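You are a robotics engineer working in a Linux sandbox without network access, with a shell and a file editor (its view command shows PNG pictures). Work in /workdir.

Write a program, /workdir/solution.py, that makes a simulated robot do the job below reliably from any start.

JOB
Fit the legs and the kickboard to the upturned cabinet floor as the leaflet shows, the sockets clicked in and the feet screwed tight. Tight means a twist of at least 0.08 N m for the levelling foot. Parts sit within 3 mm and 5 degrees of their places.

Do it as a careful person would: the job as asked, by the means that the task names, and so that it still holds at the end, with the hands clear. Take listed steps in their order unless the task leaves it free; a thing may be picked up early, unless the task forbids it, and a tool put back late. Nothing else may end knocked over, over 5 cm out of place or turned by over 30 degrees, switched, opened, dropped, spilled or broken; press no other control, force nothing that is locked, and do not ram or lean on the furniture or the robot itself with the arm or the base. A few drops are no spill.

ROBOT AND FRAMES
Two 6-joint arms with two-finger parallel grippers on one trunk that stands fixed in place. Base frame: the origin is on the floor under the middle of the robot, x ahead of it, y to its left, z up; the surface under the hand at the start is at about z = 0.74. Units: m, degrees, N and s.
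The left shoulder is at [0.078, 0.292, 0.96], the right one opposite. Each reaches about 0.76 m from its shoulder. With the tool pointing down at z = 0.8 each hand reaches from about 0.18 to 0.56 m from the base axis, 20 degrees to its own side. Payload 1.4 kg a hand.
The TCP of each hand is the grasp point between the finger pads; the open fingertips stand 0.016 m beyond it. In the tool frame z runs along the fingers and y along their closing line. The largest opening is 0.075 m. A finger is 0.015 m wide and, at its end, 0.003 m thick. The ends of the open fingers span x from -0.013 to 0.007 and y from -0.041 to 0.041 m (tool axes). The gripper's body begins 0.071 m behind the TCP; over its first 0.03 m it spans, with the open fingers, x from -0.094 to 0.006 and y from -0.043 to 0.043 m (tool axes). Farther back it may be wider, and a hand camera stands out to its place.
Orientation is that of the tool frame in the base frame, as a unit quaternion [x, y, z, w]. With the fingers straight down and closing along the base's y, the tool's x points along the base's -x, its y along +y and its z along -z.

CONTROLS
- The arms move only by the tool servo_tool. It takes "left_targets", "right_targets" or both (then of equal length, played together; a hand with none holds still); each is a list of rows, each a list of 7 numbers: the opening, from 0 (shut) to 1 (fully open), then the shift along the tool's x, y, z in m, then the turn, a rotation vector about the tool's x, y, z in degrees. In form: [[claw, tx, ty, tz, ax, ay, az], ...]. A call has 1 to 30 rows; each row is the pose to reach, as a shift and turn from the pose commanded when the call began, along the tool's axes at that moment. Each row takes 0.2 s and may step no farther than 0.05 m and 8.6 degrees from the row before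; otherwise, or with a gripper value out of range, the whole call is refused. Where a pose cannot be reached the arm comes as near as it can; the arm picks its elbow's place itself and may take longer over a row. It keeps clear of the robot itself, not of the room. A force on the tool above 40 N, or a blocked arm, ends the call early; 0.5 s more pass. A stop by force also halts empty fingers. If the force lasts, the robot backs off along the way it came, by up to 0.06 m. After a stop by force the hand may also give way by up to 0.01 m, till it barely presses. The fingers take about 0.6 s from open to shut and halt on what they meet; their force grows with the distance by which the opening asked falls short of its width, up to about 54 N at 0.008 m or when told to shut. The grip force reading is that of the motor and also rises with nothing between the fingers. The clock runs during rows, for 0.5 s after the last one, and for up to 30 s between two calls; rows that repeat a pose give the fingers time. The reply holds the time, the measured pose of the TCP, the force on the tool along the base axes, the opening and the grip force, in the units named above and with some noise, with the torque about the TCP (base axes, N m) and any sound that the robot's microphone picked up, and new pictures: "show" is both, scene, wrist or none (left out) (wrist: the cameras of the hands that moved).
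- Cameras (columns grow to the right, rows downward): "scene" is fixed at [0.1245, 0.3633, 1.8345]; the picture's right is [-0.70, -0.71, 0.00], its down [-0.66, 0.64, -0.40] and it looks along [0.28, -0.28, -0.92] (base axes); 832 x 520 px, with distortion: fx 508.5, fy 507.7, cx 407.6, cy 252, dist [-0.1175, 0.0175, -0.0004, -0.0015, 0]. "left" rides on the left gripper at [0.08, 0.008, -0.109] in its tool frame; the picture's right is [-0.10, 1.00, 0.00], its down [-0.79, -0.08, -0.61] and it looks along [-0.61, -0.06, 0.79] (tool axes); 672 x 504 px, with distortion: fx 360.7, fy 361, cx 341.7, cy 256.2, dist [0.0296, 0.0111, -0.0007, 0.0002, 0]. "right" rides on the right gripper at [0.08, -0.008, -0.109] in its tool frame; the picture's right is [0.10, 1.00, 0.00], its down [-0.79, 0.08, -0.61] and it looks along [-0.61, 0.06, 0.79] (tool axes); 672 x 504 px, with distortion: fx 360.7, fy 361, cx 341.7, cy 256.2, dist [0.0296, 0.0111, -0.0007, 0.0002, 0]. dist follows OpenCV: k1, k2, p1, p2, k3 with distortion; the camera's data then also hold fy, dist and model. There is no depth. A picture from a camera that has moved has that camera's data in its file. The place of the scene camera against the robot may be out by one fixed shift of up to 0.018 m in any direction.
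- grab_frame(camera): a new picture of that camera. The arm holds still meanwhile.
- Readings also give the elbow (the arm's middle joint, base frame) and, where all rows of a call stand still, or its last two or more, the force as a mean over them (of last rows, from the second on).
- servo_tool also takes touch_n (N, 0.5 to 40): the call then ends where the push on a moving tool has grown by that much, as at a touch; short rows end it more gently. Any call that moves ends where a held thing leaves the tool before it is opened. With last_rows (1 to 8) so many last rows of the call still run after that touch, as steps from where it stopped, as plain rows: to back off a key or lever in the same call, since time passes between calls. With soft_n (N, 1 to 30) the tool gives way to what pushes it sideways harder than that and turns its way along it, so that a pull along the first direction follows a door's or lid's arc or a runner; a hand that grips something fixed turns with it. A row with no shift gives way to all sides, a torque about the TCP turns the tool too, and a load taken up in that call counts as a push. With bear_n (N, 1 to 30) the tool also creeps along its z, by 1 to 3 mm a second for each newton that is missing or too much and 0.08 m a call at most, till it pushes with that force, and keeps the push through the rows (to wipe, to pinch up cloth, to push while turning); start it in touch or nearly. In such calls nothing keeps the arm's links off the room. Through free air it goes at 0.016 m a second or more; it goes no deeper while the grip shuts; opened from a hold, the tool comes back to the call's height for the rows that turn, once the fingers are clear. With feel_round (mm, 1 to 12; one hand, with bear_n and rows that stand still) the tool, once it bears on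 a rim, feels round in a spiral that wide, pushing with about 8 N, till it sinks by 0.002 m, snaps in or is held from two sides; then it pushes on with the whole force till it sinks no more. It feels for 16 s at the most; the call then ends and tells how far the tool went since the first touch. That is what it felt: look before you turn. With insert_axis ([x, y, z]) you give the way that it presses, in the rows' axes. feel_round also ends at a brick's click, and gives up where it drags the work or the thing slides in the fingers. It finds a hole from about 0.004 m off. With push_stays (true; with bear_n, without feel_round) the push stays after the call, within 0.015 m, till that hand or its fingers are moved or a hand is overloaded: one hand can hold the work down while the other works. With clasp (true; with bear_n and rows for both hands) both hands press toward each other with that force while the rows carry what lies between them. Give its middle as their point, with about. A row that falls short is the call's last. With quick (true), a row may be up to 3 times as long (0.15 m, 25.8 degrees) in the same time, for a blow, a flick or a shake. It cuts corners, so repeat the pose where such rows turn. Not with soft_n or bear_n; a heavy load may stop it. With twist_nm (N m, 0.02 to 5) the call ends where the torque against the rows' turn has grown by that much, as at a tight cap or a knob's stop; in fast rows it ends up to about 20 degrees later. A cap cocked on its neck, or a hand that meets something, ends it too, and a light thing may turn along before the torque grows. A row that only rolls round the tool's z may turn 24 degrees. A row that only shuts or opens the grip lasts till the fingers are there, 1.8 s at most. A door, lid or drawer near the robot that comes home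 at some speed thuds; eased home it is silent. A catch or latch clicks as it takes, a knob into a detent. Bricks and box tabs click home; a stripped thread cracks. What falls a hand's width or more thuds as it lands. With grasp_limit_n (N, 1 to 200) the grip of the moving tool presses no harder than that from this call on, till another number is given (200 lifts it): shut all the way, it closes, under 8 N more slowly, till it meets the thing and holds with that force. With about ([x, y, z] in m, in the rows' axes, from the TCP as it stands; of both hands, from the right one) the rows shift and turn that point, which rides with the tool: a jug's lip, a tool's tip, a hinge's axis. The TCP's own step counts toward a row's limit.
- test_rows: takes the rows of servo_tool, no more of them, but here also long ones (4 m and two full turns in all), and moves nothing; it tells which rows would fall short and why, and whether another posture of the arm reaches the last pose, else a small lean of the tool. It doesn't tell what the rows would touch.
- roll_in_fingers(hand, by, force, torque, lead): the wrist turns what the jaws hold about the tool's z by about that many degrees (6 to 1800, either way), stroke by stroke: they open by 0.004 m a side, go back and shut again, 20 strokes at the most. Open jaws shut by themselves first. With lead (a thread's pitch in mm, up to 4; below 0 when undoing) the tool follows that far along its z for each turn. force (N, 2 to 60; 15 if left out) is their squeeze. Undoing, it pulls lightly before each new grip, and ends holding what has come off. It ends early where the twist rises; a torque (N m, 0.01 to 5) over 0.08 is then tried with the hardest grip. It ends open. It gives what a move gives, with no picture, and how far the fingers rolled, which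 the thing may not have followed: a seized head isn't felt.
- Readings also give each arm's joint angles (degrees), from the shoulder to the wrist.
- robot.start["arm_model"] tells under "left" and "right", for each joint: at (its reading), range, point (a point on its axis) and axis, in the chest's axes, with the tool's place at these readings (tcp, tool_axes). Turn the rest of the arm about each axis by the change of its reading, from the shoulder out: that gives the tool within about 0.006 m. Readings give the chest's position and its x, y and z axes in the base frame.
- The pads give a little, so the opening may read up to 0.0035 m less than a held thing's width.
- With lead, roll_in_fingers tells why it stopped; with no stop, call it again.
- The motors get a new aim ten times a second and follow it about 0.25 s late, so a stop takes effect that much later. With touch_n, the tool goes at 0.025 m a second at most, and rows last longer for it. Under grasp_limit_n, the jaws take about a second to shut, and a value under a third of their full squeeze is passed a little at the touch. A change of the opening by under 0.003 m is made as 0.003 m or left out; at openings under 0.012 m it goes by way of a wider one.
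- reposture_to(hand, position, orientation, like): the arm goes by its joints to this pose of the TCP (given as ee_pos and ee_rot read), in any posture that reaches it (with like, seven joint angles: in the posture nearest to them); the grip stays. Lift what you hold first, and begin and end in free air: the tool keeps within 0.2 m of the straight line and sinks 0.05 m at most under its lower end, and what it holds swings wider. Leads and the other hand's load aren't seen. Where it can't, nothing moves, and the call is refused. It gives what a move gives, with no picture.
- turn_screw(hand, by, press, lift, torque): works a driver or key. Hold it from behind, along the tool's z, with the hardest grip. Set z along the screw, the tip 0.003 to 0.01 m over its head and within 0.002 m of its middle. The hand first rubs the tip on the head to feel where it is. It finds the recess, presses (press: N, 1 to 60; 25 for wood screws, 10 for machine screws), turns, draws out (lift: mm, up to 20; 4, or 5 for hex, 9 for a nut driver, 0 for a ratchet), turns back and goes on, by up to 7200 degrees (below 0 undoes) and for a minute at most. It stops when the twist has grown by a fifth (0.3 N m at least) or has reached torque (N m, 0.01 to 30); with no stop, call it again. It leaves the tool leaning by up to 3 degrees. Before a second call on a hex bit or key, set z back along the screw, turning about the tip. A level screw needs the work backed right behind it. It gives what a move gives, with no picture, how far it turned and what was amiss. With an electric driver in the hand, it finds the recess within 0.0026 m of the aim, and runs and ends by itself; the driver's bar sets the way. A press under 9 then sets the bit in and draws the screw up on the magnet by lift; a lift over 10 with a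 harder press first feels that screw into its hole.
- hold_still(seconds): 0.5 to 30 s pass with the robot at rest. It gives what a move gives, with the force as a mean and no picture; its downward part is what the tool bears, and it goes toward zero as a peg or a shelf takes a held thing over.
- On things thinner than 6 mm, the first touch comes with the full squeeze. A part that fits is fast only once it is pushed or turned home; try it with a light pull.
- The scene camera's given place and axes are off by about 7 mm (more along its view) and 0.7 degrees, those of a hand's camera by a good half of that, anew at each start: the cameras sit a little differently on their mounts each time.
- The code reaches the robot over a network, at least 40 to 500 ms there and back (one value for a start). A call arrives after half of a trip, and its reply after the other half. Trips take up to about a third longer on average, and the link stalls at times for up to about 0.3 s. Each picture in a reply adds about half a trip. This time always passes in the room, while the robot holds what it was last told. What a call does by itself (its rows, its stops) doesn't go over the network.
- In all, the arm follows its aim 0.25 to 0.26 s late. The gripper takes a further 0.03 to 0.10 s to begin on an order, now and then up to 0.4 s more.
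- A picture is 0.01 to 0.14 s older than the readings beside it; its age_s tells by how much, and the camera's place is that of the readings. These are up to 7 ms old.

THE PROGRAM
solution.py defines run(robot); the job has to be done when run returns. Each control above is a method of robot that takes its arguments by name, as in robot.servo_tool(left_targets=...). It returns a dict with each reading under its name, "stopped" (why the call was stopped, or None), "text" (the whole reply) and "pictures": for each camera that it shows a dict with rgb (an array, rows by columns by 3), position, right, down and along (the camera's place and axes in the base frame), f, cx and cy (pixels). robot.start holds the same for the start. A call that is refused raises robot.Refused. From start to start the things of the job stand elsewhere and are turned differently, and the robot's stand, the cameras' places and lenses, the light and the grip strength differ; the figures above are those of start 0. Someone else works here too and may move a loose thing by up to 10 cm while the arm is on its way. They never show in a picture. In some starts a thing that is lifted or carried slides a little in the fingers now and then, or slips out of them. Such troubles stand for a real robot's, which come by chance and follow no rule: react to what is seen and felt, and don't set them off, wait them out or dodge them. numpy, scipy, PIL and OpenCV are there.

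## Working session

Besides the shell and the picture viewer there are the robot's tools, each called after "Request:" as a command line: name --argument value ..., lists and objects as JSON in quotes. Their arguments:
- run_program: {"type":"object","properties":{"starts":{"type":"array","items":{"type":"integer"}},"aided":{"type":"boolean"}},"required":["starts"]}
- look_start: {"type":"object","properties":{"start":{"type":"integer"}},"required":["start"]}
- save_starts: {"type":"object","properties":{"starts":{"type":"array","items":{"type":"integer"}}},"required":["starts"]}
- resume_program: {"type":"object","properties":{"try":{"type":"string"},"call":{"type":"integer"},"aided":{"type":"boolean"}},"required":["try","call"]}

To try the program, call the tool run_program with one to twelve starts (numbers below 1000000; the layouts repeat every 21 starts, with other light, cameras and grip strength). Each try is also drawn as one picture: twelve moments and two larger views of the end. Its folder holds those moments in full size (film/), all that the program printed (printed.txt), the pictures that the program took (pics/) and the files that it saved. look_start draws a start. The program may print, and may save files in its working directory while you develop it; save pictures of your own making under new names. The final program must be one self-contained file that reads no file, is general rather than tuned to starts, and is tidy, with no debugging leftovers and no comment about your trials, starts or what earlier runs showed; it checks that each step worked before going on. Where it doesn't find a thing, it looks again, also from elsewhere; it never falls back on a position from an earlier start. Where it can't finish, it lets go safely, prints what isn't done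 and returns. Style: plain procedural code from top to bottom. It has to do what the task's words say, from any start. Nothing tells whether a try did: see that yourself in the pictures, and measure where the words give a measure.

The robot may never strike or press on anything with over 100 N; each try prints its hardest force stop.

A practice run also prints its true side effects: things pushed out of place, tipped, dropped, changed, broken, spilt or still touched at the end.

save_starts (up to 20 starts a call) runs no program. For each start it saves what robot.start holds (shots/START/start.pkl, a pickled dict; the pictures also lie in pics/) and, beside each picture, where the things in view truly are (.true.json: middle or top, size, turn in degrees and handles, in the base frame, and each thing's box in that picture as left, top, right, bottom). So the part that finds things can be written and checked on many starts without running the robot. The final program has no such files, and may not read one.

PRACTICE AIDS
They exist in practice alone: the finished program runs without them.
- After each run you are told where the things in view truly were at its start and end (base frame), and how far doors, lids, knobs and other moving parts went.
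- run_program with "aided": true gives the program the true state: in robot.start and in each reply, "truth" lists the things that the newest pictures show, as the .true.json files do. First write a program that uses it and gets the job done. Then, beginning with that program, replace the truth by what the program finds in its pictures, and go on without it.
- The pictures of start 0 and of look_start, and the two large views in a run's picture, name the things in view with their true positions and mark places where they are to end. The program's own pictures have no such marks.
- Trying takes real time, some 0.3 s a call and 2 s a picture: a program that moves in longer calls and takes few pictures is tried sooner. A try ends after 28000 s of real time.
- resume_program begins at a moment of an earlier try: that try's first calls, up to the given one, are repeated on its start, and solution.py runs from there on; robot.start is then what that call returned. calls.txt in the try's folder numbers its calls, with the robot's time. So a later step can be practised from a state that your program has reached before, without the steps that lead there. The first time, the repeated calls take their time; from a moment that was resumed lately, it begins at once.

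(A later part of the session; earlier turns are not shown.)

```bash
cd /workdir && cat src/p40_moving.py src/p45_clearance.py
```

```text
# ---------------------------------------------------------------- moving

WORLD = {}
ARMS = {}
STIFFNESS = np.array([80.0, 80.0, 80.0, 12.0, 10.0, 10.0])
FRICTION = np.array([0.42, 1.35, 1.05, 1.05, 0.95, 0.68]) * DEG
RUN_UP = np.array([1.0, 1.8, 1.5, -3.0, 1.6, 1.3]) * DEG
WIDEST = 0.075


def picture_pose(picture):
    turn = Rotation.from_matrix(np.c_[picture["right"], picture["down"], picture["along"]])
    return frame(turn.as_matrix(), picture["position"])


def read_joints(hand, reply):
    """The joint readings, sharpened by the finer reading of the tool's pose."""
    q = np.array(reply[hand + "_joint angles"])[[0, 1, 3, 4, 5, 6]] * DEG
    read = STANCE[hand] @ frame(Rotation.from_quat(reply[hand + "_ee_rot"]).as_matrix(),
                                reply[hand + "_ee_pos"])
    scale = spread(0.1, 0.08)
    rows = np.vstack([jacobian(hand, q) / scale[:, None], np.eye(6) / (0.04 * DEG)])
    misses = np.r_[step_between(tool_at(hand, q), read) / scale, np.zeros(6)]
    return q + np.linalg.lstsq(rows, misses, rcond=None)[0]


def begin(robot):
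    WORLD.update(robot=robot, reply=robot.start, things=[], sightings=[], sounds="", floor=None,
                 views=[], random=np.random.default_rng(0),
                 white={hand: np.full(3, 180.0) for hand in HANDS})
    for hand in HANDS:
        STANCE[hand] = np.eye(4)
        q = read_joints(hand, robot.start)
        ARMS[hand] = {
            "q": q, "aim": q, "way": np.zeros(6), "claw": 1.0, "held": None, "opening": WIDEST,
            "errors": ERRORS.copy(), "drag": np.c_[np.zeros(6), FRICTION],
            "doubt": np.tile(np.diag([0.7, 0.2]) ** 2, (6, 1, 1)),
            "picture": robot.start["pictures"][hand],
            "seat": inverse(tool_at(hand, q)) @ picture_pose(robot.start["pictures"][hand])}


def note(reply):
    """Take over the readings of a reply."""
    WORLD["reply"] = reply
    WORLD["sounds"] += str(reply.get("heard") or "")
    for hand, arm in ARMS.items():
        arm["q"] = read_joints(hand, reply)
        arm["opening"] = reply[hand + "_opening"]
        lag = arm["aim"] - arm["q"] - arm["drag"][:, 0]
        arm["way"] = np.tanh(3 * lag / FRICTION)
    return reply


def posture(hand):
    """The true joint angles."""
    arm = ARMS[hand]
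    return arm["q"] + joint_error(hand, arm["q"], arm["way"], arm["errors"])


def tool_now(hand):
    return tool_at(hand, posture(hand))


def as_read(hand, q, way=0.0):
    errors = ARMS[hand]["errors"]
    return q - joint_error(hand, q - errors[:6], way, errors)


def rows_through(hand, aims, pace):
    """The aims with as many more between them as the pace needs."""
    rows, last = [], ARMS[hand]["aim"]
    for aim in aims:
        ends = tool_at(hand, np.linspace(last, aim, 5))
        steps = np.array([step_between(a, b) for a, b in zip(ends, ends[1:])])
        size = 4 * max(np.linalg.norm(steps[:, :3], axis=1).max() / 0.042,
                       np.linalg.norm(steps[:, 3:], axis=1).max() / (7.5 * DEG))
        rows += list(np.linspace(last, aim, max(1, int(np.ceil(size / pace))) + 1)[1:])
        last = aim
    return rows


def send(hand, aims, claw=None, **options):
    """Play joint aims, one a row. After a stop the robot aims at where the arm stands."""
    arm = ARMS[hand]
    arm["claw"] = arm["claw"] if claw is None else float(np.clip(claw, 0, 1))
    aims = np.clip(aims, LOWEST - [3, 3, 6, 3, 3, 3] * np.array(DEG), HIGHEST + 3 * DEG)
    turned = np.abs(aims - arm["aim"]).sum(1).max()
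    parts = np.array_split(aims, int(np.ceil(len(aims) / (30 if turned < 100 * DEG else 13))))
    for part in parts:
        steps = inverse(tool_at(hand, arm["aim"])) @ tool_at(hand, part)
        rows = np.c_[np.full(len(part), arm["claw"]), steps[:, :3, 3],
                     vector_of(steps[:, :3, :3]) / DEG]
        extra = {k: v for k, v in options.items() if k != "show" or part is parts[-1]}
        reply = WORLD["robot"].servo_tool(**{hand + "_targets": rows.tolist()}, **extra)
        arm["aim"] = part[-1]
        if reply["stopped"]:
            arm["aim"] = read_joints(hand, reply)
            loosen(hand, 1.0)
            return note(reply)
        note(reply)
        if any(key.startswith(hand + " hand out of reach") for key in reply):
            return dict(take_aim(hand), stopped="out of reach", pictures={})
    return reply


def loosen(hand, degrees):
    """Allow for a change of what lies between the aims and the joints."""
    ARMS[hand]["doubt"][:, 0, 0] += degrees ** 2


def learn_drag(hand, before, way):
    """Update each joint's sag and friction from how far it trails its aim."""
    arm = ARMS[hand]
    went = (arm["q"] - before) / DEG
    for j in range(6):
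        doubt = arm["doubt"][j] + np.diag([1.0, 0.3]) * min(0.004 + 0.004 * abs(went[j]), 0.08)
        side = np.sign(went[j]) if abs(went[j]) > 0.08 else way[j]
        row = np.array([1.0, side])
        miss = arm["aim"][j] - arm["q"][j] - row @ arm["drag"][j]
        if side != 0 and (abs(went[j]) > 0.08 or miss * side > 0):
            gain = doubt @ row / (row @ doubt @ row + 0.2 ** 2)
            arm["drag"][j] += gain * miss
            doubt = doubt - np.outer(gain, row @ doubt)
        arm["drag"][j, 1] = np.clip(arm["drag"][j, 1], 0.5 * FRICTION[j], 1.6 * FRICTION[j])
        arm["doubt"][j] = doubt


def follow(hand, postures, pace=1.0, claw=None, load=0.0, free=True, rest=1, **options):
    """Move through true postures, leading each joint by its friction.

    load holds joint torques to add, for each posture or for all. Only free moves teach the drag.
    """
    arm = ARMS[hand]
    before, last, way, aims = arm["q"], posture(hand), np.zeros(6), []
    postures = np.atleast_2d(postures)
    for q, torque in zip(postures, np.broadcast_to(load, postures.shape)):
        moves = np.abs(q - last) > 0.1 * DEG
        way = np.where(moves, np.sign(q - last), way)
        side = np.where(way != 0, way, arm["way"])
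        lead = arm["drag"][:, 0] + arm["drag"][:, 1] * (side + way) / 2 + torque / STIFFNESS
        if not aims and np.abs(q - last).max() > 2 * DEG and free:
            aims.append(before + lead)
        aims.append(as_read(hand, q, side) + lead)
        last = np.where(moves, q, last)
    rows = rows_through(hand, aims[:1], 1.0) if len(aims) > len(postures) else []
    start, arm["aim"] = arm["aim"], rows[-1] if rows else arm["aim"]
    rows += rows_through(hand, aims[bool(rows):], pace)
    arm["aim"] = start
    reply = send(hand, np.array(rows + rows[-1:] * rest), claw, **options)
    if free and not reply["stopped"] and arm["q"][2] > 34 * DEG:
        learn_drag(hand, before, way)
    return reply


def straight(hand, start, goal, step=0.015):
    """Postures along the straight way between two tool poses, without the first."""
    change = step_between(start, goal)
    count = int(max(np.linalg.norm(change[:3]) / step, np.linalg.norm(change[3:]) / (6 * DEG))) + 1
    return joints_for(hand, np.array([moved(start, change * (i + 1) / count)
                                      for i in range(count)]))


def glide(hand, goal, pace=0.5, **options):
    return follow(hand, straight(hand, tool_now(hand), goal), pace, **options)


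def run_in(hand, q, joints=1.0, **options):
    """Come down to a posture with a run-up for the joints; from rest they would jump."""
    start = q - joints * RUN_UP
    unhindered(hand, follow(hand, [start], 0.3))
    return unhindered(hand, follow(hand, np.linspace(start, q, 6)[1:], rest=2, **options))


def trim(hand, point, miss, **options):
    """Make up for a level miss of a point by the wrist alone, which stops more exactly."""
    q = posture(hand)
    q[3:5] -= np.linalg.solve(jacobian(hand, q, point)[:2, 3:5], miss[:2])
    return run_in(hand, q, np.array([0, 0, 0, 0.6, 1, 0]), **options)


def set_claw(hand, opening, rows=4, **options):
    return send(hand, np.array([ARMS[hand]["aim"]] * rows), opening / WIDEST, **options)


def take_aim(hand, q=None):
    """Give the arm a known aim again, after a call that has shifted it by itself."""
    arm = ARMS[hand]
    aim = arm["q"] + arm["drag"][:, 0] if q is None else q
    tool = inverse(STANCE[hand]) @ tool_at(hand, aim)
    reply = WORLD["robot"].reposture_to(hand=hand, position=tool[:3, 3].tolist(),
                                        orientation=Rotation.from_matrix(tool[:3, :3]).as_quat()
                                        .tolist())
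    arm["aim"] = aim
    return note(reply)


# ---------------------------------------------------------------- keeping clear

# What each thing takes up, in mm: middle, half sizes, and whether it is round about z.
BULK = {
    "socket": [((0, 0, 8), (29, 29, 8), False), ((0, 0, 27), (23, 23, 11), True)],
    "leg": [((0, 0, 47.5), (16, 16, 47.5), True)],
    "foot": [((0, 0, 15), (10, 10, 15), True), ((0, 0, 39), (17, 17, 9), True),
             ((0, 0, 56), (27, 27, 8), True)],
    "clip": [((0, 0, 8), (21, 21, 8), True), ((0, 29, 8), (10, 10, 8), False)],
    "floor": [((0, 0, -8), (170, 120, 8), False)],
    "board": [((0, 0, 57.5), (170, 8, 57.5), False), ((-115, -12, 38), (15, 5, 16), False),
              ((115, -12, 38), (15, 5, 16), False)],
    "stand": [((0, 0, 15), (69, 30, 15), False)],
    "block": [((0, 0, 21), (78, 78, 21), False)],
    "leaflet": [((0, 0, z + 19), (215, 97 - 0.36 * z, 19), False) for z in range(0, 265, 38)],
    "trunk": [((40, 0, 800), (146, 456, 58), False), ((-20, 0, 1300), (75, 75, 500), True)],
    "shoulders": [((60, y, 900), (72, 72, 120), True) for y in (-300, 300)],
}
TRUNK = {"kind": "trunk", "pose": np.eye(4)}


def finger_balls():
    balls = []
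    for z, far, radius in ((14, -10, 2), (7, -13, 2), (0, -18, 2.5), (-8, -25, 3.5), (-17, -33, 5),
                           (-28, -42, 7), (-42, -55, 10), (-58, -85, 11)):
        for x in np.linspace(7 - radius, far + radius, int(-far / (6 + radius)) + 2):
            balls.append((x, radius, z, radius))
    return np.array(balls) * MM


FINGER_BALLS = finger_balls()
BODY_BALLS = MM * np.array(
    [(x, y, -82, 14) for x in (-80, -56, -32, -8) for y in (-32, -11, 11, 32)]
    + [(-44, 0, -120, 34), (-44, 0, -160, 38), (15, 0, -125, 8), (35, 0, -122, 8),
       (55, 0, -119, 8), (85, -6, -114, 18), (85, 6, -114, 18)])


def skin(kind):
    """Points on a thing's surface."""
    points = []
    for middle, half, round_ in BULK[kind]:
        if round_:
            points.append(middle + prism(circle(half[0], 12), -half[2], half[2]))
            points.append(middle + layers((circle(half[0], 12), 0)))
        else:
            points.append(np.add(middle, box(*(np.linspace(-h, h, int(h / 12) + 2) for h in half))))
    return np.vstack(points) * MM


SKINS = {kind: skin(kind) for kind in ("socket", "leg", "foot", "clip", "board")}


def distance_to(thing, points):
    back, shape = inverse(thing["pose"]) / MM, np.shape(points)[:-1]
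    local = (back[:3, :3] @ np.reshape(points, (-1, 3)).T + back[:3, 3:]).astype(np.float32)
    nearest = np.inf
    for middle, half, round_ in BULK[thing["kind"]]:
        x, y, z = (np.abs(row - at) for row, at in zip(local, middle))
        out = [np.sqrt(x * x + y * y) - half[0]] if round_ else [x - half[0], y - half[1]]
        out.append(z - half[2])
        nearest = np.minimum(nearest, np.sqrt(sum(np.maximum(way, 0) ** 2 for way in out))
                             + np.minimum(np.maximum.reduce(out), 0))
    return nearest.reshape(shape) * MM


def hand_balls(opening):
    finger = FINGER_BALLS + (0, opening / 2, 0, 0)
    return np.vstack([finger, finger * (1, -1, 1, 1), BODY_BALLS])


def arm_balls(hand, q):
    """Middles and radii of balls that cover the arm's links."""
    places = chain(hand, q)[1]
    spots = [(1, 0.5, 0.045), (1, 1.0, 0.06), (2, 0.25, 0.05), (2, 0.5, 0.04), (2, 0.75, 0.04),
             (2, 1.0, 0.045), (3, 0.6, 0.05)]
    middles = [places[..., j, :] * (1 - part) + places[..., j + 1, :] * part for j, part, _ in spots]
    return np.stack(middles, -2), np.array([radius for _, _, radius in spots])


def gaps(middles, radii, things, table=True):
    """The least distance of each row of balls from the things; far ones aren't measured."""
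    gap = (middles[..., 2] - radii).min(-1) - TABLE if table else np.ones(middles.shape[:-2])
    centres = (middles[:, 0] + middles[:, -1]) / 2
    size = np.sqrt(((middles - centres[:, None]) ** 2 @ np.ones(3)).max(-1)) + radii.max()
    for thing in things:
        near = distance_to(thing, centres) - size < np.minimum(gap, 0.045)
        if near.any():
            gap[near] = np.minimum(gap[near], (distance_to(thing, middles[near]) - radii).min(-1))
    return gap


def obstacles(*but):
    held = [arm["held"]["thing"] for arm in ARMS.values() if arm["held"]]
    return [t for t in WORLD["things"] if not any(t is other for other in list(but) + held)]


def drawn(*but):
    """The things that show in pictures, and aren't held."""
    return obstacles(*but) + [TRUNK]


def other_hand(hand):
    return HANDS[hand == "left"]


def clearance(hand, postures, opening, things, load=np.zeros((0, 4))):
    """For each posture, how clear the arm is of the things, and of the robot by its readings."""
    balls = np.vstack([hand_balls(opening), load])
    gap = np.minimum(gaps(apply(tool_at(hand, postures), balls[:, :3]), balls[:, 3], things + [TRUNK]),
                     gaps(*arm_balls(hand, postures), things + [TRUNK]))
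    postures = as_read(hand, postures)
    own, sizes = arm_balls(hand, postures)
    middles = apply(tool_at(hand, postures), balls[:, :3])
    body = [{"kind": kind, "pose": STANCE[hand]} for kind in ("trunk", "shoulders")]
    upper = np.sqrt((middles - own[:, :1]) ** 2 @ np.ones(3)) - balls[:, 3] - 0.055
    return np.min([gap, gaps(middles, balls[:, 3], body, False) - 0.004, upper.min(-1),
                   gaps(own, sizes, body[:1], False)], 0)


def load_balls(hand):
    """Points that cover what the hand holds, as balls."""
    held = ARMS[hand]["held"]
    points = apply(held["grip"], SKINS[held["thing"]["kind"]]) if held else np.zeros((0, 3))
    return np.c_[points, np.zeros(len(points))]


def rough_balls(hand, q):
    """A few balls that cover the whole arm."""
    balls = MM * np.array([(-10, 0, -10, 50), (-44, 0, -75, 75), (-44, 0, -150, 45),
                           (30, 0, -120, 20), (80, 0, -114, 25)])
    return np.vstack([np.column_stack(arm_balls(hand, q)),
                      np.c_[apply(tool_at(hand, q), balls[:, :3]), balls[:, 3]]])


def room(hand, postures):
    """For each posture, how clear the arm and its load are of the things and the robot."""
    postures, opening = np.atleast_2d(postures), ARMS[hand]["opening"]
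    held = ARMS[other_hand(hand)]["held"]
    loads = [dict(held["thing"], pose=part_now(other_hand(hand)))] if held else []
    gap = clearance(hand, postures, opening, obstacles() + loads, load_balls(hand))
    balls = np.vstack([hand_balls(opening), load_balls(hand)])
    own, sizes = arm_balls(hand, postures)
    middles = np.concatenate([apply(tool_at(hand, postures), balls[:, :3]), own], -2)
    for *middle, radius in rough_balls(other_hand(hand), posture(other_hand(hand))):
        apart = np.linalg.norm(middles - middle, axis=-1) - np.r_[balls[:, 3], sizes] - radius
        gap = np.minimum(gap, apart.min(-1) - 0.01)
    return gap


def way_room(hand, postures, margin):
    """The least room along joint moves; near its ends the way needs no more than they have."""
    path = np.vstack([np.linspace(a, b, int(np.abs(a - b).max() / (2.5 * DEG)) + 2)
                      for a, b in zip(postures, postures[1:])])
    gap = room(hand, path)
    places = tool_at(hand, path)[:, :3, 3]
    need = np.full(len(path), margin)
    for end in (0, -1):
        apart = np.linalg.norm(places - places[end], axis=1) + 0.1 * np.abs(path - path[end]).max(1)
        need = np.minimum(need, gap[end] - 0.004 + 0.25 * apart)
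    return (gap - need).min()


def lifted(hand, q, height):
    """The posture that has the hand and its load above that height, tipped as little as it can."""
    tool, _, axes = chain(hand, q)
    balls = np.vstack([hand_balls(ARMS[hand]["opening"]), load_balls(hand)])
    outward = np.cross(axes[1], UP)
    for tip, back in sorted(product(range(0, 50, 4), range(0, 30, 2)), key=lambda c: c[0] + 3 * c[1]):
        pose = moved(tool, np.r_[-0.01 * back * outward, -tip * DEG * axes[1]])
        rise = height - (apply(pose, balls[:, :3])[:, 2] - balls[:, 3]).min()
        if rise <= 0 and not tip and not back:
            return q
        higher = joints_for(hand, shifted(pose, max(rise, 0) * UP))
        if leeway(higher) > min(leeway(q), 0):
            return higher
    return q


def ways_to(hand, goal):
    """Ways worth trying: over all that may stand on the table, unless the goal is near."""
    start = posture(hand)
    if np.abs(step_between(*tool_at(hand, np.array([start, goal]))) / spread(120, 25)).max() < 1:
        yield [start, goal]
    for height in (0.865, 0.9, 0.93, 0.97, 1.02):
        first, last = lifted(hand, start, height), lifted(hand, goal, height)
        yield [start, first, last, goal]
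        yield [start, first, lifted(hand, (first + last) / 2, height), last, goal]
    for _ in range(60):
        height = WORLD["random"].uniform(0.87, 1.02)
        ends = [lifted(hand, q, height) for q in (start, goal)]
        between = np.clip(np.array(ends) + WORLD["random"].normal(0, 18 * DEG, (2, 6)), LOWEST, HIGHEST)
        yield [start, ends[0], *between, ends[1], goal]


def plan_way(hand, goal, margin=0.03):
    """Postures that lead to the goal, raised as far as the things on the way need it."""
    best, most = None, -0.5 * margin
    for way in ways_to(hand, goal):
        spare = way_room(hand, way, margin)
        if spare > most:
            best, most = [b for a, b in zip(way, way[1:]) if np.abs(a - b).max() > 0] or [goal], spare
        if spare >= 0:
            break
    return best


def unhindered(hand, reply):
    if reply["stopped"]:
        raise RuntimeError("the %s arm was stopped: %s" % (hand, reply["stopped"]))
    return reply


def travel(hand, goal, pace=1.0, **options):
    """Go to a posture by a clear way."""
    way = plan_way(hand, goal)
    if way is None:
        raise RuntimeError("the %s arm has no clear way" % hand)
    reply = follow(hand, way, pace, **options)
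    return unhindered(hand, reply)


def park(hand):
    goal = np.array([-35, -25, 75, 60, 90, 0]) * DEG
    if np.abs(posture(hand) - goal).max() > 6 * DEG:
        travel(hand, goal)
```

```bash
cd /workdir && cat src/p50_calibration.py src/p55_survey.py
```

```text
# ---------------------------------------------------------------- the floor, and calibration by it

FLOOR_TOP = TABLE + 0.016
SEATS = np.array([(-115, -75, 0), (115, -75, 0), (-115, 52, 0), (115, 52, 0)]) * MM
HOLES = np.array([seat + (x * MM, y * MM, 0) for seat in SEATS for x, y in PEGS])


def camera_at(hand, q, way, errors):
    tool = inverse(STANCE[hand]) @ tool_at(hand, q + joint_error(hand, q, way, errors))
    return stance_of(hand, errors) @ tool @ frame(turn_of(errors[9:12]), errors[6:9]) @ ARMS[hand]["seat"]


def place_view(view):
    """Put a hand camera's view where the present calibration has it."""
    hand, errors = view["hand"], ARMS[view["hand"]]["errors"]
    view["pose"] = camera_at(hand, view["q"], view["way"], errors)
    view["tool"] = tool_at(hand, view["q"] + joint_error(hand, view["q"], view["way"], errors))
    view["own"] = hand_things(view["tool"], view["opening"]) + view["beside"]
    return view


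def arm_things(hand):
    """Shapes that cover an arm in the other hand's pictures."""
    balls = rough_balls(hand, posture(hand))
    return hand_things(tool_now(hand), ARMS[hand]["opening"]) + [
        {"kind": "link", "pose": frame(place=ball[:3])} for ball in np.delete(balls, 7, 0)]


def hand_view(hand, reply=None):
    """The view in a reply, or a new one."""
    pictures = reply["pictures"] if reply else {}
    if hand not in pictures:
        pictures = WORLD["robot"].grab_frame(camera=hand)["pictures"]
    arm = ARMS[hand]
    view = make_view(pictures[hand], None, WORLD["white"][hand])
    q = joints_for(hand, STANCE[hand] @ picture_pose(pictures[hand]) @ inverse(arm["seat"]))
    return place_view(dict(view, hand=hand, q=q, way=arm["way"], opening=arm["opening"],
                           beside=arm_things(other_hand(hand))))


def view_from(hand, q):
    """The view that a posture would give, without a new picture."""
    view = make_view(ARMS[hand]["picture"], None, WORLD["white"][hand])
    return place_view(dict(view, hand=hand, q=as_read(hand, q), way=0.0,
                           opening=ARMS[hand]["opening"], beside=arm_things(other_hand(hand))))


def floor_things(pose):
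    return [{"kind": "floor", "pose": pose}] + [
        {"kind": "holes", "pose": pose @ frame(place=seat)} for seat in SEATS]


def dark_dots(view, height, radius):
    """Pixels of the dark dots that could be round holes of that radius at that height."""
    grey = cv2.GaussianBlur(view["rgb"].mean(2), (0, 0), 0.7)
    size = 2 * int(radius * view["f"][0] / (view["pose"][2, 3] - height) * 1.6) + 7
    ground = cv2.morphologyEx(grey, cv2.MORPH_CLOSE,
                              cv2.getStructuringElement(cv2.MORPH_ELLIPSE, (size, size)))
    _, _, stats, middles = cv2.connectedComponentsWithStats((grey < 0.72 * ground).astype(np.uint8))
    rays = to_rays(view, middles)
    depth = (view["pose"][2, 3] - height) / np.maximum(-rays[:, 2], 0.05)
    area = np.pi * (radius * view["f"][0] / depth) ** 2 * np.maximum(-rays[:, 2], 0.05)
    filled = stats[:, 4] > 0.4 * stats[:, 2] * stats[:, 3]
    return middles[filled & (stats[:, 4] > 0.3 * area) & (stats[:, 4] < 2.5 * area)]


def floor_guesses(view):
    """Floor poses that would explain the holes in a view, the likeliest first."""
    pixels = dark_dots(view, FLOOR_TOP, 0.0047)
    if len(pixels) < 6:
        return []
    dots = on_level(view, pixels, FLOOR_TOP)
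    first, second = np.nonzero(np.triu(np.abs(cdist(dots, dots) - 0.0566) < 0.008))
    middles = (dots[first] + dots[second]) / 2
    middles = middles[(np.abs(cdist(middles, dots) - 0.0283) < 0.005).sum(1) >= 3]
    found = {}
    for (a, b), (k, l) in product(combinations(middles, 2), permutations(SEATS, 2)):
        if abs(np.linalg.norm(a - b) / np.linalg.norm(k - l) - 1) < 0.12:
            turn = rot_z(np.arctan2(*(b - a)[1::-1]) - np.arctan2(*(l - k)[1::-1]))
            pose = frame(turn, (a + b) / 2 - turn @ (k + l) / 2)
            apart = cdist(apply(pose, HOLES), dots)
            holes = np.nonzero(apart.min(1) < 0.014)[0]
            if len(holes) >= 6:
                found[tuple(zip(holes, apart.argmin(1)[holes]))] = pose
    guesses = []
    for pairs in sorted(found, key=len, reverse=True)[:6]:
        holes, seen = np.array(pairs).T
        pose = found[pairs]
        for width in (8, 4, 2, 1, 1):
            points = apply(pose, HOLES[holes])
            miss = pixels[seen] - project(view, points)
            weight = np.tile(1 / (1 + (miss ** 2).sum(1) / width ** 2), 2)
            rows = np.vstack([edge_rows(view, points, np.tile(normal, (len(points), 1)), pose[:3, 3])
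                              for normal in np.eye(2)])
            pose = moved(pose, np.linalg.solve((rows.T * weight) @ rows
                                               + np.diag(spread(10, 2) ** -2),
                                               rows.T @ (weight * miss.T.ravel())))
        guesses.append(pose)
    return guesses


def sight_floor(view):
    """The floor's fit in a view: from where it is known to be, else from its holes."""
    others = drawn(WORLD["floor"])
    if WORLD["floor"]:
        fit = fit_edges([view], floor_things(WORLD["floor"]["pose"]), others, spread(15, 2), (8, 4, 2, 2))
        if fit["share"] > 0.7 and fit["count"] > 80:
            return fit
    fits = [fit_edges([view], floor_things(guess), others, spread(15, 2), (8, 4, 2))
            for guess in floor_guesses(view)]
    fits = [fit for fit in fits if fit["share"] > 0.58 and fit["count"] > 60]
    return max(fits, key=lambda fit: fit["count"] * fit["share"], default=None)


def balance_white(view, pose):
    """Scale a camera's colours so that the floor comes out white."""
    spots = apply(pose, box(np.linspace(-0.16, 0.16, 17), np.linspace(-0.11, 0.11, 12), [0]))
    pixels = project(view, spots)
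    pixels = pixels[inside_picture(view, pixels, 2)].astype(int)
    colours = view["rgb"][pixels[:, 1], pixels[:, 0]]
    level = colours.sum(1)
    white = np.median(colours[level >= np.percentile(level, 60)], 0)
    WORLD["white"][view["hand"]] *= white
    view["rgb"] /= white


def add_sighting(view, fit):
    """Keep where the floor puts the camera, and how sure that is."""
    arm = fit["pose"][:3, 3] - view["pose"][:3, 3]
    carry = np.block([[np.eye(3), np.cross(arm, np.eye(3)).T], [np.zeros((3, 3)), np.eye(3)]])
    doubt = carry @ np.linalg.inv(fit["info"] / 4 + np.diag(spread(50, 10) ** -2)) @ carry.T
    rows = jacobian(view["hand"], view["q"], view["pose"][:3, 3])
    doubt += rows @ rows.T * (0.06 * DEG) ** 2 + np.diag(spread(0.2, 0.03) ** 2)
    WORLD["sightings"].append({
        "hand": view["hand"], "q": view["q"], "way": view["way"],
        "camera": inverse(fit["pose"]) @ view["pose"],
        "weight": np.linalg.cholesky(np.linalg.inv(doubt)).T})


def calibrate():
    """Fit both arms' errors and the floor's place to all sightings."""
    start = WORLD["floor"]["pose"]
    count = len(ERRORS)
    groups = [(hand, k * count, {key: np.array([s[key] for s in WORLD["sightings"]
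                                                 if s["hand"] == hand])
                                 for key in ("q", "way", "camera", "weight")})
              for k, hand in enumerate(HANDS)]

    def floor_of(x):
        return frame(rot_z(yaw_of(start) + 0.1 * x[-1]),
                     (*(start[:2, 3] + 0.1 * x[-3:-1]), FLOOR_TOP))

    def misses(x):
        parts = [x]
        for hand, at, seen in groups:
            if len(seen["q"]):
                cameras = camera_at(hand, seen["q"], seen["way"],
                                    ERRORS + ERROR_SPREAD * x[at:at + count])
                miss = (seen["weight"] @ step_between(cameras, floor_of(x) @ seen["camera"])[..., None])
                parts.append((miss / (1 + (miss ** 2).sum(1, keepdims=True) / 40) ** 0.35).ravel())
        return np.concatenate(parts)

    x = np.concatenate([(ARMS[hand]["errors"] - ERRORS) / ERROR_SPREAD for hand in HANDS]
                       + [np.zeros(3)])
    x = least_squares(misses, x, method="lm", max_nfev=12 * len(x), xtol=1e-4, ftol=1e-4).x
    for hand, at, _ in groups:
        ARMS[hand]["errors"] = ERRORS + ERROR_SPREAD * x[at:at + count]
        STANCE[hand] = stance_of(hand, ARMS[hand]["errors"])
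    move_floor(floor_of(x))


def move_floor(pose):
    change = pose @ inverse(WORLD["floor"]["pose"])
    for thing in WORLD["things"]:
        if "seat" in thing:
            thing["pose"] = change @ thing["pose"]
    WORLD["floor"]["pose"] = pose


def know_floor(view, fit):
    """Begin with a level floor where a first view has it."""
    eye, place = view["pose"][:3, 3], fit["pose"][:3, 3]
    place = eye + (place - eye) * (FLOOR_TOP - eye[2]) / (place[2] - eye[2])
    WORLD["floor"] = {"kind": "floor", "pose": frame(rot_z(yaw_of(fit["pose"])), place)}
    WORLD["things"].append(WORLD["floor"])


def lookouts(hand, point, distances, count):
    """Random postures from which the camera has the point, or one each, clear of the fingers."""
    random = WORLD["random"]
    turns = hand_turn(bearing_of(hand, point) + random.uniform(-80, 80, count) * DEG,
                      random.uniform(-35, 70, count) * DEG, random.uniform(-35, 35, count) * DEG)
    spots = np.c_[random.uniform(-0.3, 0.3, count), random.uniform(-0.42, -0.15, count),
                  np.ones(count)]
    spots = apply(ARMS[hand]["seat"], unit(spots) * random.uniform(*distances, (count, 1)))
    postures = joints_for(hand, frame(turns, point - (turns @ spots[..., None])[..., 0]))
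    return postures[leeway(postures) > 3 * DEG]


def high_and_clear(hand, postures, height):
    """Those postures that keep the hand above all that may stand on the table."""
    tips = apply(tool_at(hand, postures), hand_balls(WIDEST)[:, :3])
    postures = postures[(tips[..., 2] - 0.8 * np.maximum(tips[..., 0] - 0.55, 0)).min(1) > height]
    postures = postures[postures[:, 2] > 38 * DEG]
    return postures[room(hand, postures) > 0.04]


def calibration_tour(hand, count=12):
    """Look at the floor from postures that differ as much as they can."""
    middle = WORLD["floor"]["pose"][:3, 3] if WORLD["floor"] else np.array([0.38, 0.06, FLOOR_TOP])
    postures = high_and_clear(hand, lookouts(hand, middle, (0.28, 0.42), 4000), 0.935)
    postures = postures[tool_at(hand, postures)[:, 2, 2] < -np.cos(50 * DEG)]
    scale = np.array([3.0, 1.5, 1.0, 1.0, 1.5, 0.7])
    chosen = [np.argmin(np.abs((postures - np.median(postures, 0)) * scale).sum(1))]
    while len(chosen) < count:
        chosen.append(np.argmax(cdist(postures * scale, postures[chosen] * scale).min(1)))
    todo, seen = list(postures[chosen]), 0
    while todo:
        near = int(np.argmin([np.abs(q - posture(hand)).sum() for q in todo])) if seen else 0
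        view = hand_view(hand, travel(hand, todo.pop(near), rest=2, show="wrist"))
        fit = sight_floor(view)
        if fit is None:
            continue
        if not WORLD["floor"]:
            know_floor(view, fit)
        if not seen:
            balance_white(view, fit["pose"])
        seen += 1
        add_sighting(view, fit)
        calibrate()
        WORLD["views"].append(view)
    if seen < count // 2:
        raise RuntimeError("the %s camera doesn't find the cabinet floor" % hand)


# ---------------------------------------------------------------- finding the things on the table

def level_grid(low, high, step):
    """Points on the table between two corners, in rows along y."""
    xs, ys = (np.arange(a, b, step) for a, b in zip(low, high))
    return np.stack(np.meshgrid(xs, ys, [TABLE], indexing="ij"), -1)[:, :, 0]


AREA = np.array([(0.15, -0.62), (0.95, 0.72)])
CELL = 0.005
PLACES = level_grid(*AREA, CELL)
LEVELS = (np.arange(28) + 0.7) * CELL
COUNTS = {"socket": 4, "leg": 4, "clip": 2, "foot": 4, "board": 1}
# The ways in which a thing may lie: tilt, and the range and step of its headings.
RESTS = {"socket": [(0, 90, 15), (180, 90, 15), (105, 360, 20)],
         "leg": [(0, 1, 1), (90, 360, 15)],
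         "foot": [(0, 1, 1), (180, 1, 1), (50, 360, 20), (68, 360, 20), (85, 360, 20)],
         "clip": [(0, 360, 15)], "board": [(0, 180, 3)], "block": [(0, 90, 3)],
         "leaflet": [(0, 180, 2)]}


def survey_postures(hand, count):
    """Postures whose pictures together show the hand's side of the table from several sides."""
    cells = level_grid(*AREA, 0.04).reshape(-1, 3) + 0.03 * UP
    cells = cells[(SIDE[hand] * cells[:, 1] > -0.03) & (cells[:, 0] < 0.79 + 0.07 * SIDE[hand])]
    aims = cells[WORLD["random"].integers(len(cells), size=5000)]
    postures = high_and_clear(hand, lookouts(hand, aims, (0.28, 0.5), len(aims)), 0.935)
    cameras = tool_at(hand, postures) @ ARMS[hand]["seat"]
    local = apply(inverse(cameras), cells)
    x, y = np.moveaxis(local[..., :2] / np.maximum(local[..., 2:], 0.01), -1, 0)
    rays = cells - cameras[:, None, :3, 3]
    worth = ((np.abs(x) < 0.8) & (y > -0.6) & (y < np.where(np.abs(x) > 0.5, 0.05, -0.13))
             ) * np.minimum(0.4 / np.linalg.norm(rays, axis=-1), 1) ** 2
    rays, chosen = unit(rays), []
    for thing in things_of("board") + things_of("leaflet"):
        for back in np.arange(0, 0.25, 0.015):
            worth *= distance_to(thing, cells - back * rays) > 0
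    while len(chosen) < count:
        chosen.append(np.argmax(worth.sum(1)))
        apart = np.linalg.norm(rays - rays[chosen[-1]], axis=-1)
        worth = worth * (1 - np.sqrt(worth[chosen[-1]] / (worth.max(0) + 1e-9))
                         * np.clip(0.9 - apart, 0.45, 1))
    return list(postures[chosen])


def survey_tour(hand, count=10):
    todo, views = survey_postures(hand, count), []
    while todo:
        near = int(np.argmin([np.abs(q - posture(hand)).sum() for q in todo]))
        views.append(hand_view(hand, travel(hand, todo.pop(near), claw=1.0, rest=2, show="wrist")))
    return views


def colour_maps(view, things):
    """Where a view shows each colour, and how far it sees there before a known thing; half size."""
    red, green, blue = cv2.split(cv2.GaussianBlur(view["rgb"], (0, 0), 1.0)[::2, ::2] + 0.02)
    rays = to_rays(view, 2 * np.indices(red.shape)[::-1].reshape(2, -1).T) @ view["pose"][:3, :3]
    material, depth, _ = (a.reshape(red.shape) for a in cast(view, things + view["own"], rays[:, :2]))
    level = (red + green + blue) / 3
    dark, cool, verdant = level < 0.36, red < 1.18 * blue, green > 1.06 * red
    masks = {GREEN: verdant & ~dark, WOOD: red > 1.16 * green,
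             WHITE: (red < 1.25 * blue) & ~verdant & (material != WHITE),
             BLACK: dark | cool & ~verdant & ((level < 0.55) | (material != WHITE))}
    maps = {colour: np.where(ndimage.maximum_filter(mask, 2), 1, np.where(dark, 0, -1))
            for colour, mask in masks.items()}
    return maps, np.where(ndimage.maximum_filter(material == HAND, 9),
                          ndimage.minimum_filter(depth, 9), ndimage.minimum_filter(depth, 3))


def volumes(views, things, colours):
    """Per colour and cell over the table, how well the views agree that the cell is of it."""
    points = (PLACES[:, :, None] + LEVELS[:, None] * UP).reshape(-1, 3).astype(np.float32)
    hits, misses = np.zeros((2, len(colours), len(points)), np.float32)
    for view in views:
        maps, depth = colour_maps(view, things)
        back = inverse(view["pose"]).astype(np.float32)
        x, y, z = back[:3, :3] @ points.T + back[:3, 3:]
        seen = np.nonzero((np.abs(x) < z) & (np.abs(y) < 0.75 * z))[0]
        pixels = to_pixels(view, np.c_[x[seen], y[seen]] / z[seen, None])
        inside = inside_picture(view, pixels, 2)
        seen, (column, row) = seen[inside], np.rint(pixels[inside] / 2).astype(int).T
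        weight = np.minimum(0.45 / z[seen], 1) ** 2 * (z[seen] < depth[row, column])
        for k, colour in enumerate(colours):
            value = maps[colour][row, column]
            hits[k, seen] += weight * (value > 0)
            misses[k, seen] += weight * (value < 0)
    agreement = np.exp(-misses / (0.6 + 0.12 * hits)) * (hits + 0.2) / (hits + 0.6)
    return agreement.reshape(len(colours), *PLACES.shape[:2], len(LEVELS))


def corners(kind):
    return np.vstack([piece["points"] for piece in SHAPES[kind]])


def resting(kind, turn):
    """The pose in which a thing, turned so, just touches the level plane z = 0."""
    return frame(turn, -(corners(kind) @ turn.T)[:, 2].min() * UP)


def template(kind, pose, levels):
    """Weights on cells: for those inside the thing, against those just outside of it."""
    points = apply(pose, corners(kind))
    half = int(np.abs(points[:, :2]).max() / CELL) + 4
    across = np.arange(-half, half + 1) * CELL
    cells = np.stack(np.meshgrid(across, across, levels[levels < points[:, 2].max() + 0.016],
                                 indexing="ij"), -1)
    local = apply(inverse(pose), cells.reshape(-1, 3))
    gap = np.min([(local @ piece["planes"][:, :3].T + piece["planes"][:, 3]).max(1)
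                  for piece in SHAPES[kind]], 0).reshape(cells.shape[:3])
    inside, shell = gap < 0.0005, (gap > 0.005) & (gap < 0.014)
    return (inside / inside.sum() - shell / shell.sum()).astype(np.float32)


def ground_at(points):
    """The height of what a part would stand on: table, cabinet floor, block or a hole in it."""
    ground = np.full(points.shape[:-1], TABLE)
    for thing in things_of("floor") + things_of("block"):
        local = np.abs(apply(inverse(thing["pose"]), points)[..., :2])
        if thing["kind"] == "floor":
            ground[(local < (0.17, 0.12)).all(-1)] = FLOOR_TOP
        else:
            ground[(local < 0.078).all(-1)] = TABLE + 0.041
            ground[np.linalg.norm(local - 0.04, axis=-1) < 0.008] = TABLE + 0.012
    return ground


def match(volume, kind, rest, levels=slice(None)):
    """For each place on the table, the best score of a way to lie, and the pose that has it."""
    tilt, period, step = rest
    poses = np.array([resting(kind, rot_z(yaw * DEG) @ rot_x(tilt * DEG))
                      for yaw in range(0, period, step)])
    ground = ground_at(PLACES) - TABLE
    raises = np.rint(ground / CELL).astype(int)
    scores = np.zeros((len(poses), *ground.shape))
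    for pose, score in zip(poses, scores):
        weights = np.moveaxis(template(kind, pose, LEVELS[levels]), 2, 0)
        for raised in np.unique(raises):
            slabs = np.moveaxis(volume[:, :, raised:][:, :, levels], 2, 0)
            score += (raises == raised) * sum(
                cv2.filter2D(slab, -1, weight, borderType=cv2.BORDER_REPLICATE)
                for slab, weight in zip(slabs, weights))
    return scores.max(0), shifted(poses[scores.argmax(0)], PLACES + ground[..., None] * UP)


def peak(scores):
    return np.unravel_index(scores.argmax(), scores.shape)


def fit_turned(views, thing, slack, reaches):
    """Fit a thing's edges; a leg's spigot and a foot's flats hardly show how they are turned."""
    others = drawn(thing)
    fit = fit_edges(views, [thing], others, slack, reaches)
    turns = {"leg": (-30, 30), "foot": (-10, 10)}.get(thing["kind"], ()) if fit["share"] > 0.5 else ()
    return max([fit] + [fit_edges(views, [dict(thing, pose=fit["pose"] @ frame(rot_z(turn * DEG)))],
                                  others, slack, (4, 3, reaches[-1])) for turn in turns],
               key=lambda fit: fit["share"])


def slack_of(thing):
    """How far a thing at rest may be from where it is thought to be."""
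    if abs(thing["pose"][2, 2]) < np.cos(10 * DEG):
        return spread(10, 12)
    return np.r_[0.01, 0.01, 0.01 if thing["kind"] == "board" else 0.001, 0.004, 0.004, 0.2]


def confirm(views, thing):
    """Fit a thing in the views that show it best, and tell the share and count of agreeing edges."""
    others, slack = drawn(thing), slack_of(thing)
    counts = np.array([len(visible_edges(view, [thing], others, 4, 6.0)[0]) for view in views])
    views = [views[k] for k in np.argsort(-counts)[:5] if counts[k] > max(0.4 * counts.max(), 4)]
    placed = dict(thing, pose=fit_turned(views, thing, slack, (12, 8, 5, 3))["pose"])
    fits = [fit_edges([view], [placed], others, slack / 3, (4, 2), spacing=2.0) for view in views]
    dbg("confirm", thing["kind"], (middle_of(placed) / MM).round(), tilt_of(placed["pose"]) / DEG, np.mean([f["share"] for f in fits] or [0.0]))  #D
    return dict(placed, share=np.mean([fit["share"] for fit in fits] or [0.0]),
                count=sum(fit["count"] for fit in fits))


def find_fixture(views, volume, kind, levels):
    """Add the block or the board, from the best places of its colour."""
    scores, poses = match(volume, kind, RESTS[kind][0], levels)
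    for _ in range(8):
        pose = poses[peak(scores)]
        thing = max((confirm(views, {"kind": kind, "pose": pose @ frame(rot_z(turn))})
                     for turn in (0, np.pi)), key=lambda thing: thing["count"] * thing["share"])
        if thing["share"] > 0.58:
            WORLD["things"].append(thing)
            return
        scores[np.linalg.norm(PLACES - pose[:3, 3], axis=-1) < 0.02] = 0


def overlaps(thing, depth):
    points = apply(thing["pose"], SKINS[thing["kind"]])
    return any(distance_to(other, points).min() < -depth for other in obstacles(thing)
               if other["kind"] in COUNTS)


def best_part(views, guesses, least):
    found = [confirm(views, thing) for thing in guesses if not overlaps(thing, 0.008)]
    return max((thing for thing in found if thing["share"] > least and not overlaps(thing, 0.005)),
               key=lambda thing: thing["share"], default=None)


def swung(thing, angle):
    """The thing turned about the vertical through its middle."""
    middle = middle_of(thing)
    return dict(thing, pose=frame(rot_z(angle), middle) @ shifted(thing["pose"], -middle))


def find_parts(views, volume):
    """Add the loose parts, the clearest first; at each place all likely ways to lie compete."""
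    maps = []
    for kind in ("socket", "leg", "clip", "foot"):
        for rest in RESTS[kind] * (len(things_of(kind)) < COUNTS[kind]):
            scores, poses = match(volume, kind, rest)
            maps.append((kind, rest[0], scores, poses, middle_of({"kind": kind, "pose": poses})))
    for _ in range(45):
        maps = [m for m in maps if len(things_of(m[0])) < COUNTS[m[0]] and m[2].max() > 0.28]
        if not maps:
            break
        most, middle = max(((m[2].max(), m[4][peak(m[2])]) for m in maps), key=lambda pair: pair[0])
        upright, fallen = [], []
        for kind, tilt, scores, poses, middles in maps:
            apart = np.linalg.norm((middles - middle)[..., :2], axis=-1)
            place = peak(scores * (apart < 0.02))
            if scores[place] > 0.65 * most:
                (fallen if tilt else upright).append({"kind": kind, "pose": poses[place]})
            scores[apart < 0.012] = 0
        dbg("part", (middle / MM).round(), most)  #D
        turned = [swung(thing, turn * DEG) for thing in fallen for turn in range(45, 360, 45)
                  if tilt_of(thing["pose"]) < 3 and most > 0.45]
        thing = (best_part(views, upright, 0.78 - 0.25 * most) or best_part(views, fallen, 0.75)
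                 or best_part(views, turned, 0.68))
        if thing:
            WORLD["things"].append(thing)
            for _, _, scores, _, middles in maps:
                scores[distance_to(thing, middles) < 0.012] = 0


def things_of(kind):
    return [t for t in WORLD["things"] if t["kind"] == kind]


def middle_of(thing):
    points = corners(thing["kind"])
    return apply(thing["pose"], (0, 0, (points[:, 2].min() + points[:, 2].max()) / 2))


def find_things(views):
    """Find all that isn't fitted anew."""
    WORLD["things"] = [t for t in WORLD["things"] if "seat" in t or t["kind"] in ("floor", "stand")]
    green, wood = volumes(views, drawn(), (GREEN, WOOD))
    find_fixture(views, wood, "block", slice(5, 12, 2))
    if not things_of("board"):
        find_fixture(views, green, "board", slice(1, None, 4))
    if things_of("board") and not things_of("stand"):
        WORLD["things"].append({"kind": "stand",
                                "pose": standing(things_of("board")[0]["pose"], TABLE)})
    white, = volumes(views, drawn(), (WHITE,))
    scores, poses = match(white, "leaflet", RESTS["leaflet"][0], slice(0, 3))
    dbg("leaflet", scores.max(), poses[peak(scores)][:2, 3], yaw_of(poses[peak(scores)]) / DEG)  #D
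    if scores.max() > 0.2:
        WORLD["things"].append({"kind": "leaflet", "pose": poses[peak(scores)]})
    find_parts(views, volumes(views, drawn(), (BLACK,))[0])


def survey(views):
    """Look over the table, and once more from other places if something is missing."""
    for _ in range(2):
        for hand in HANDS:
            park(other_hand(hand))
            views += survey_tour(hand)
        dbg_views(views)  #D
        find_things(views)
        dbg_world()  #D
        if all(len(things_of(kind)) == count for kind, count in COUNTS.items()):
            break
```

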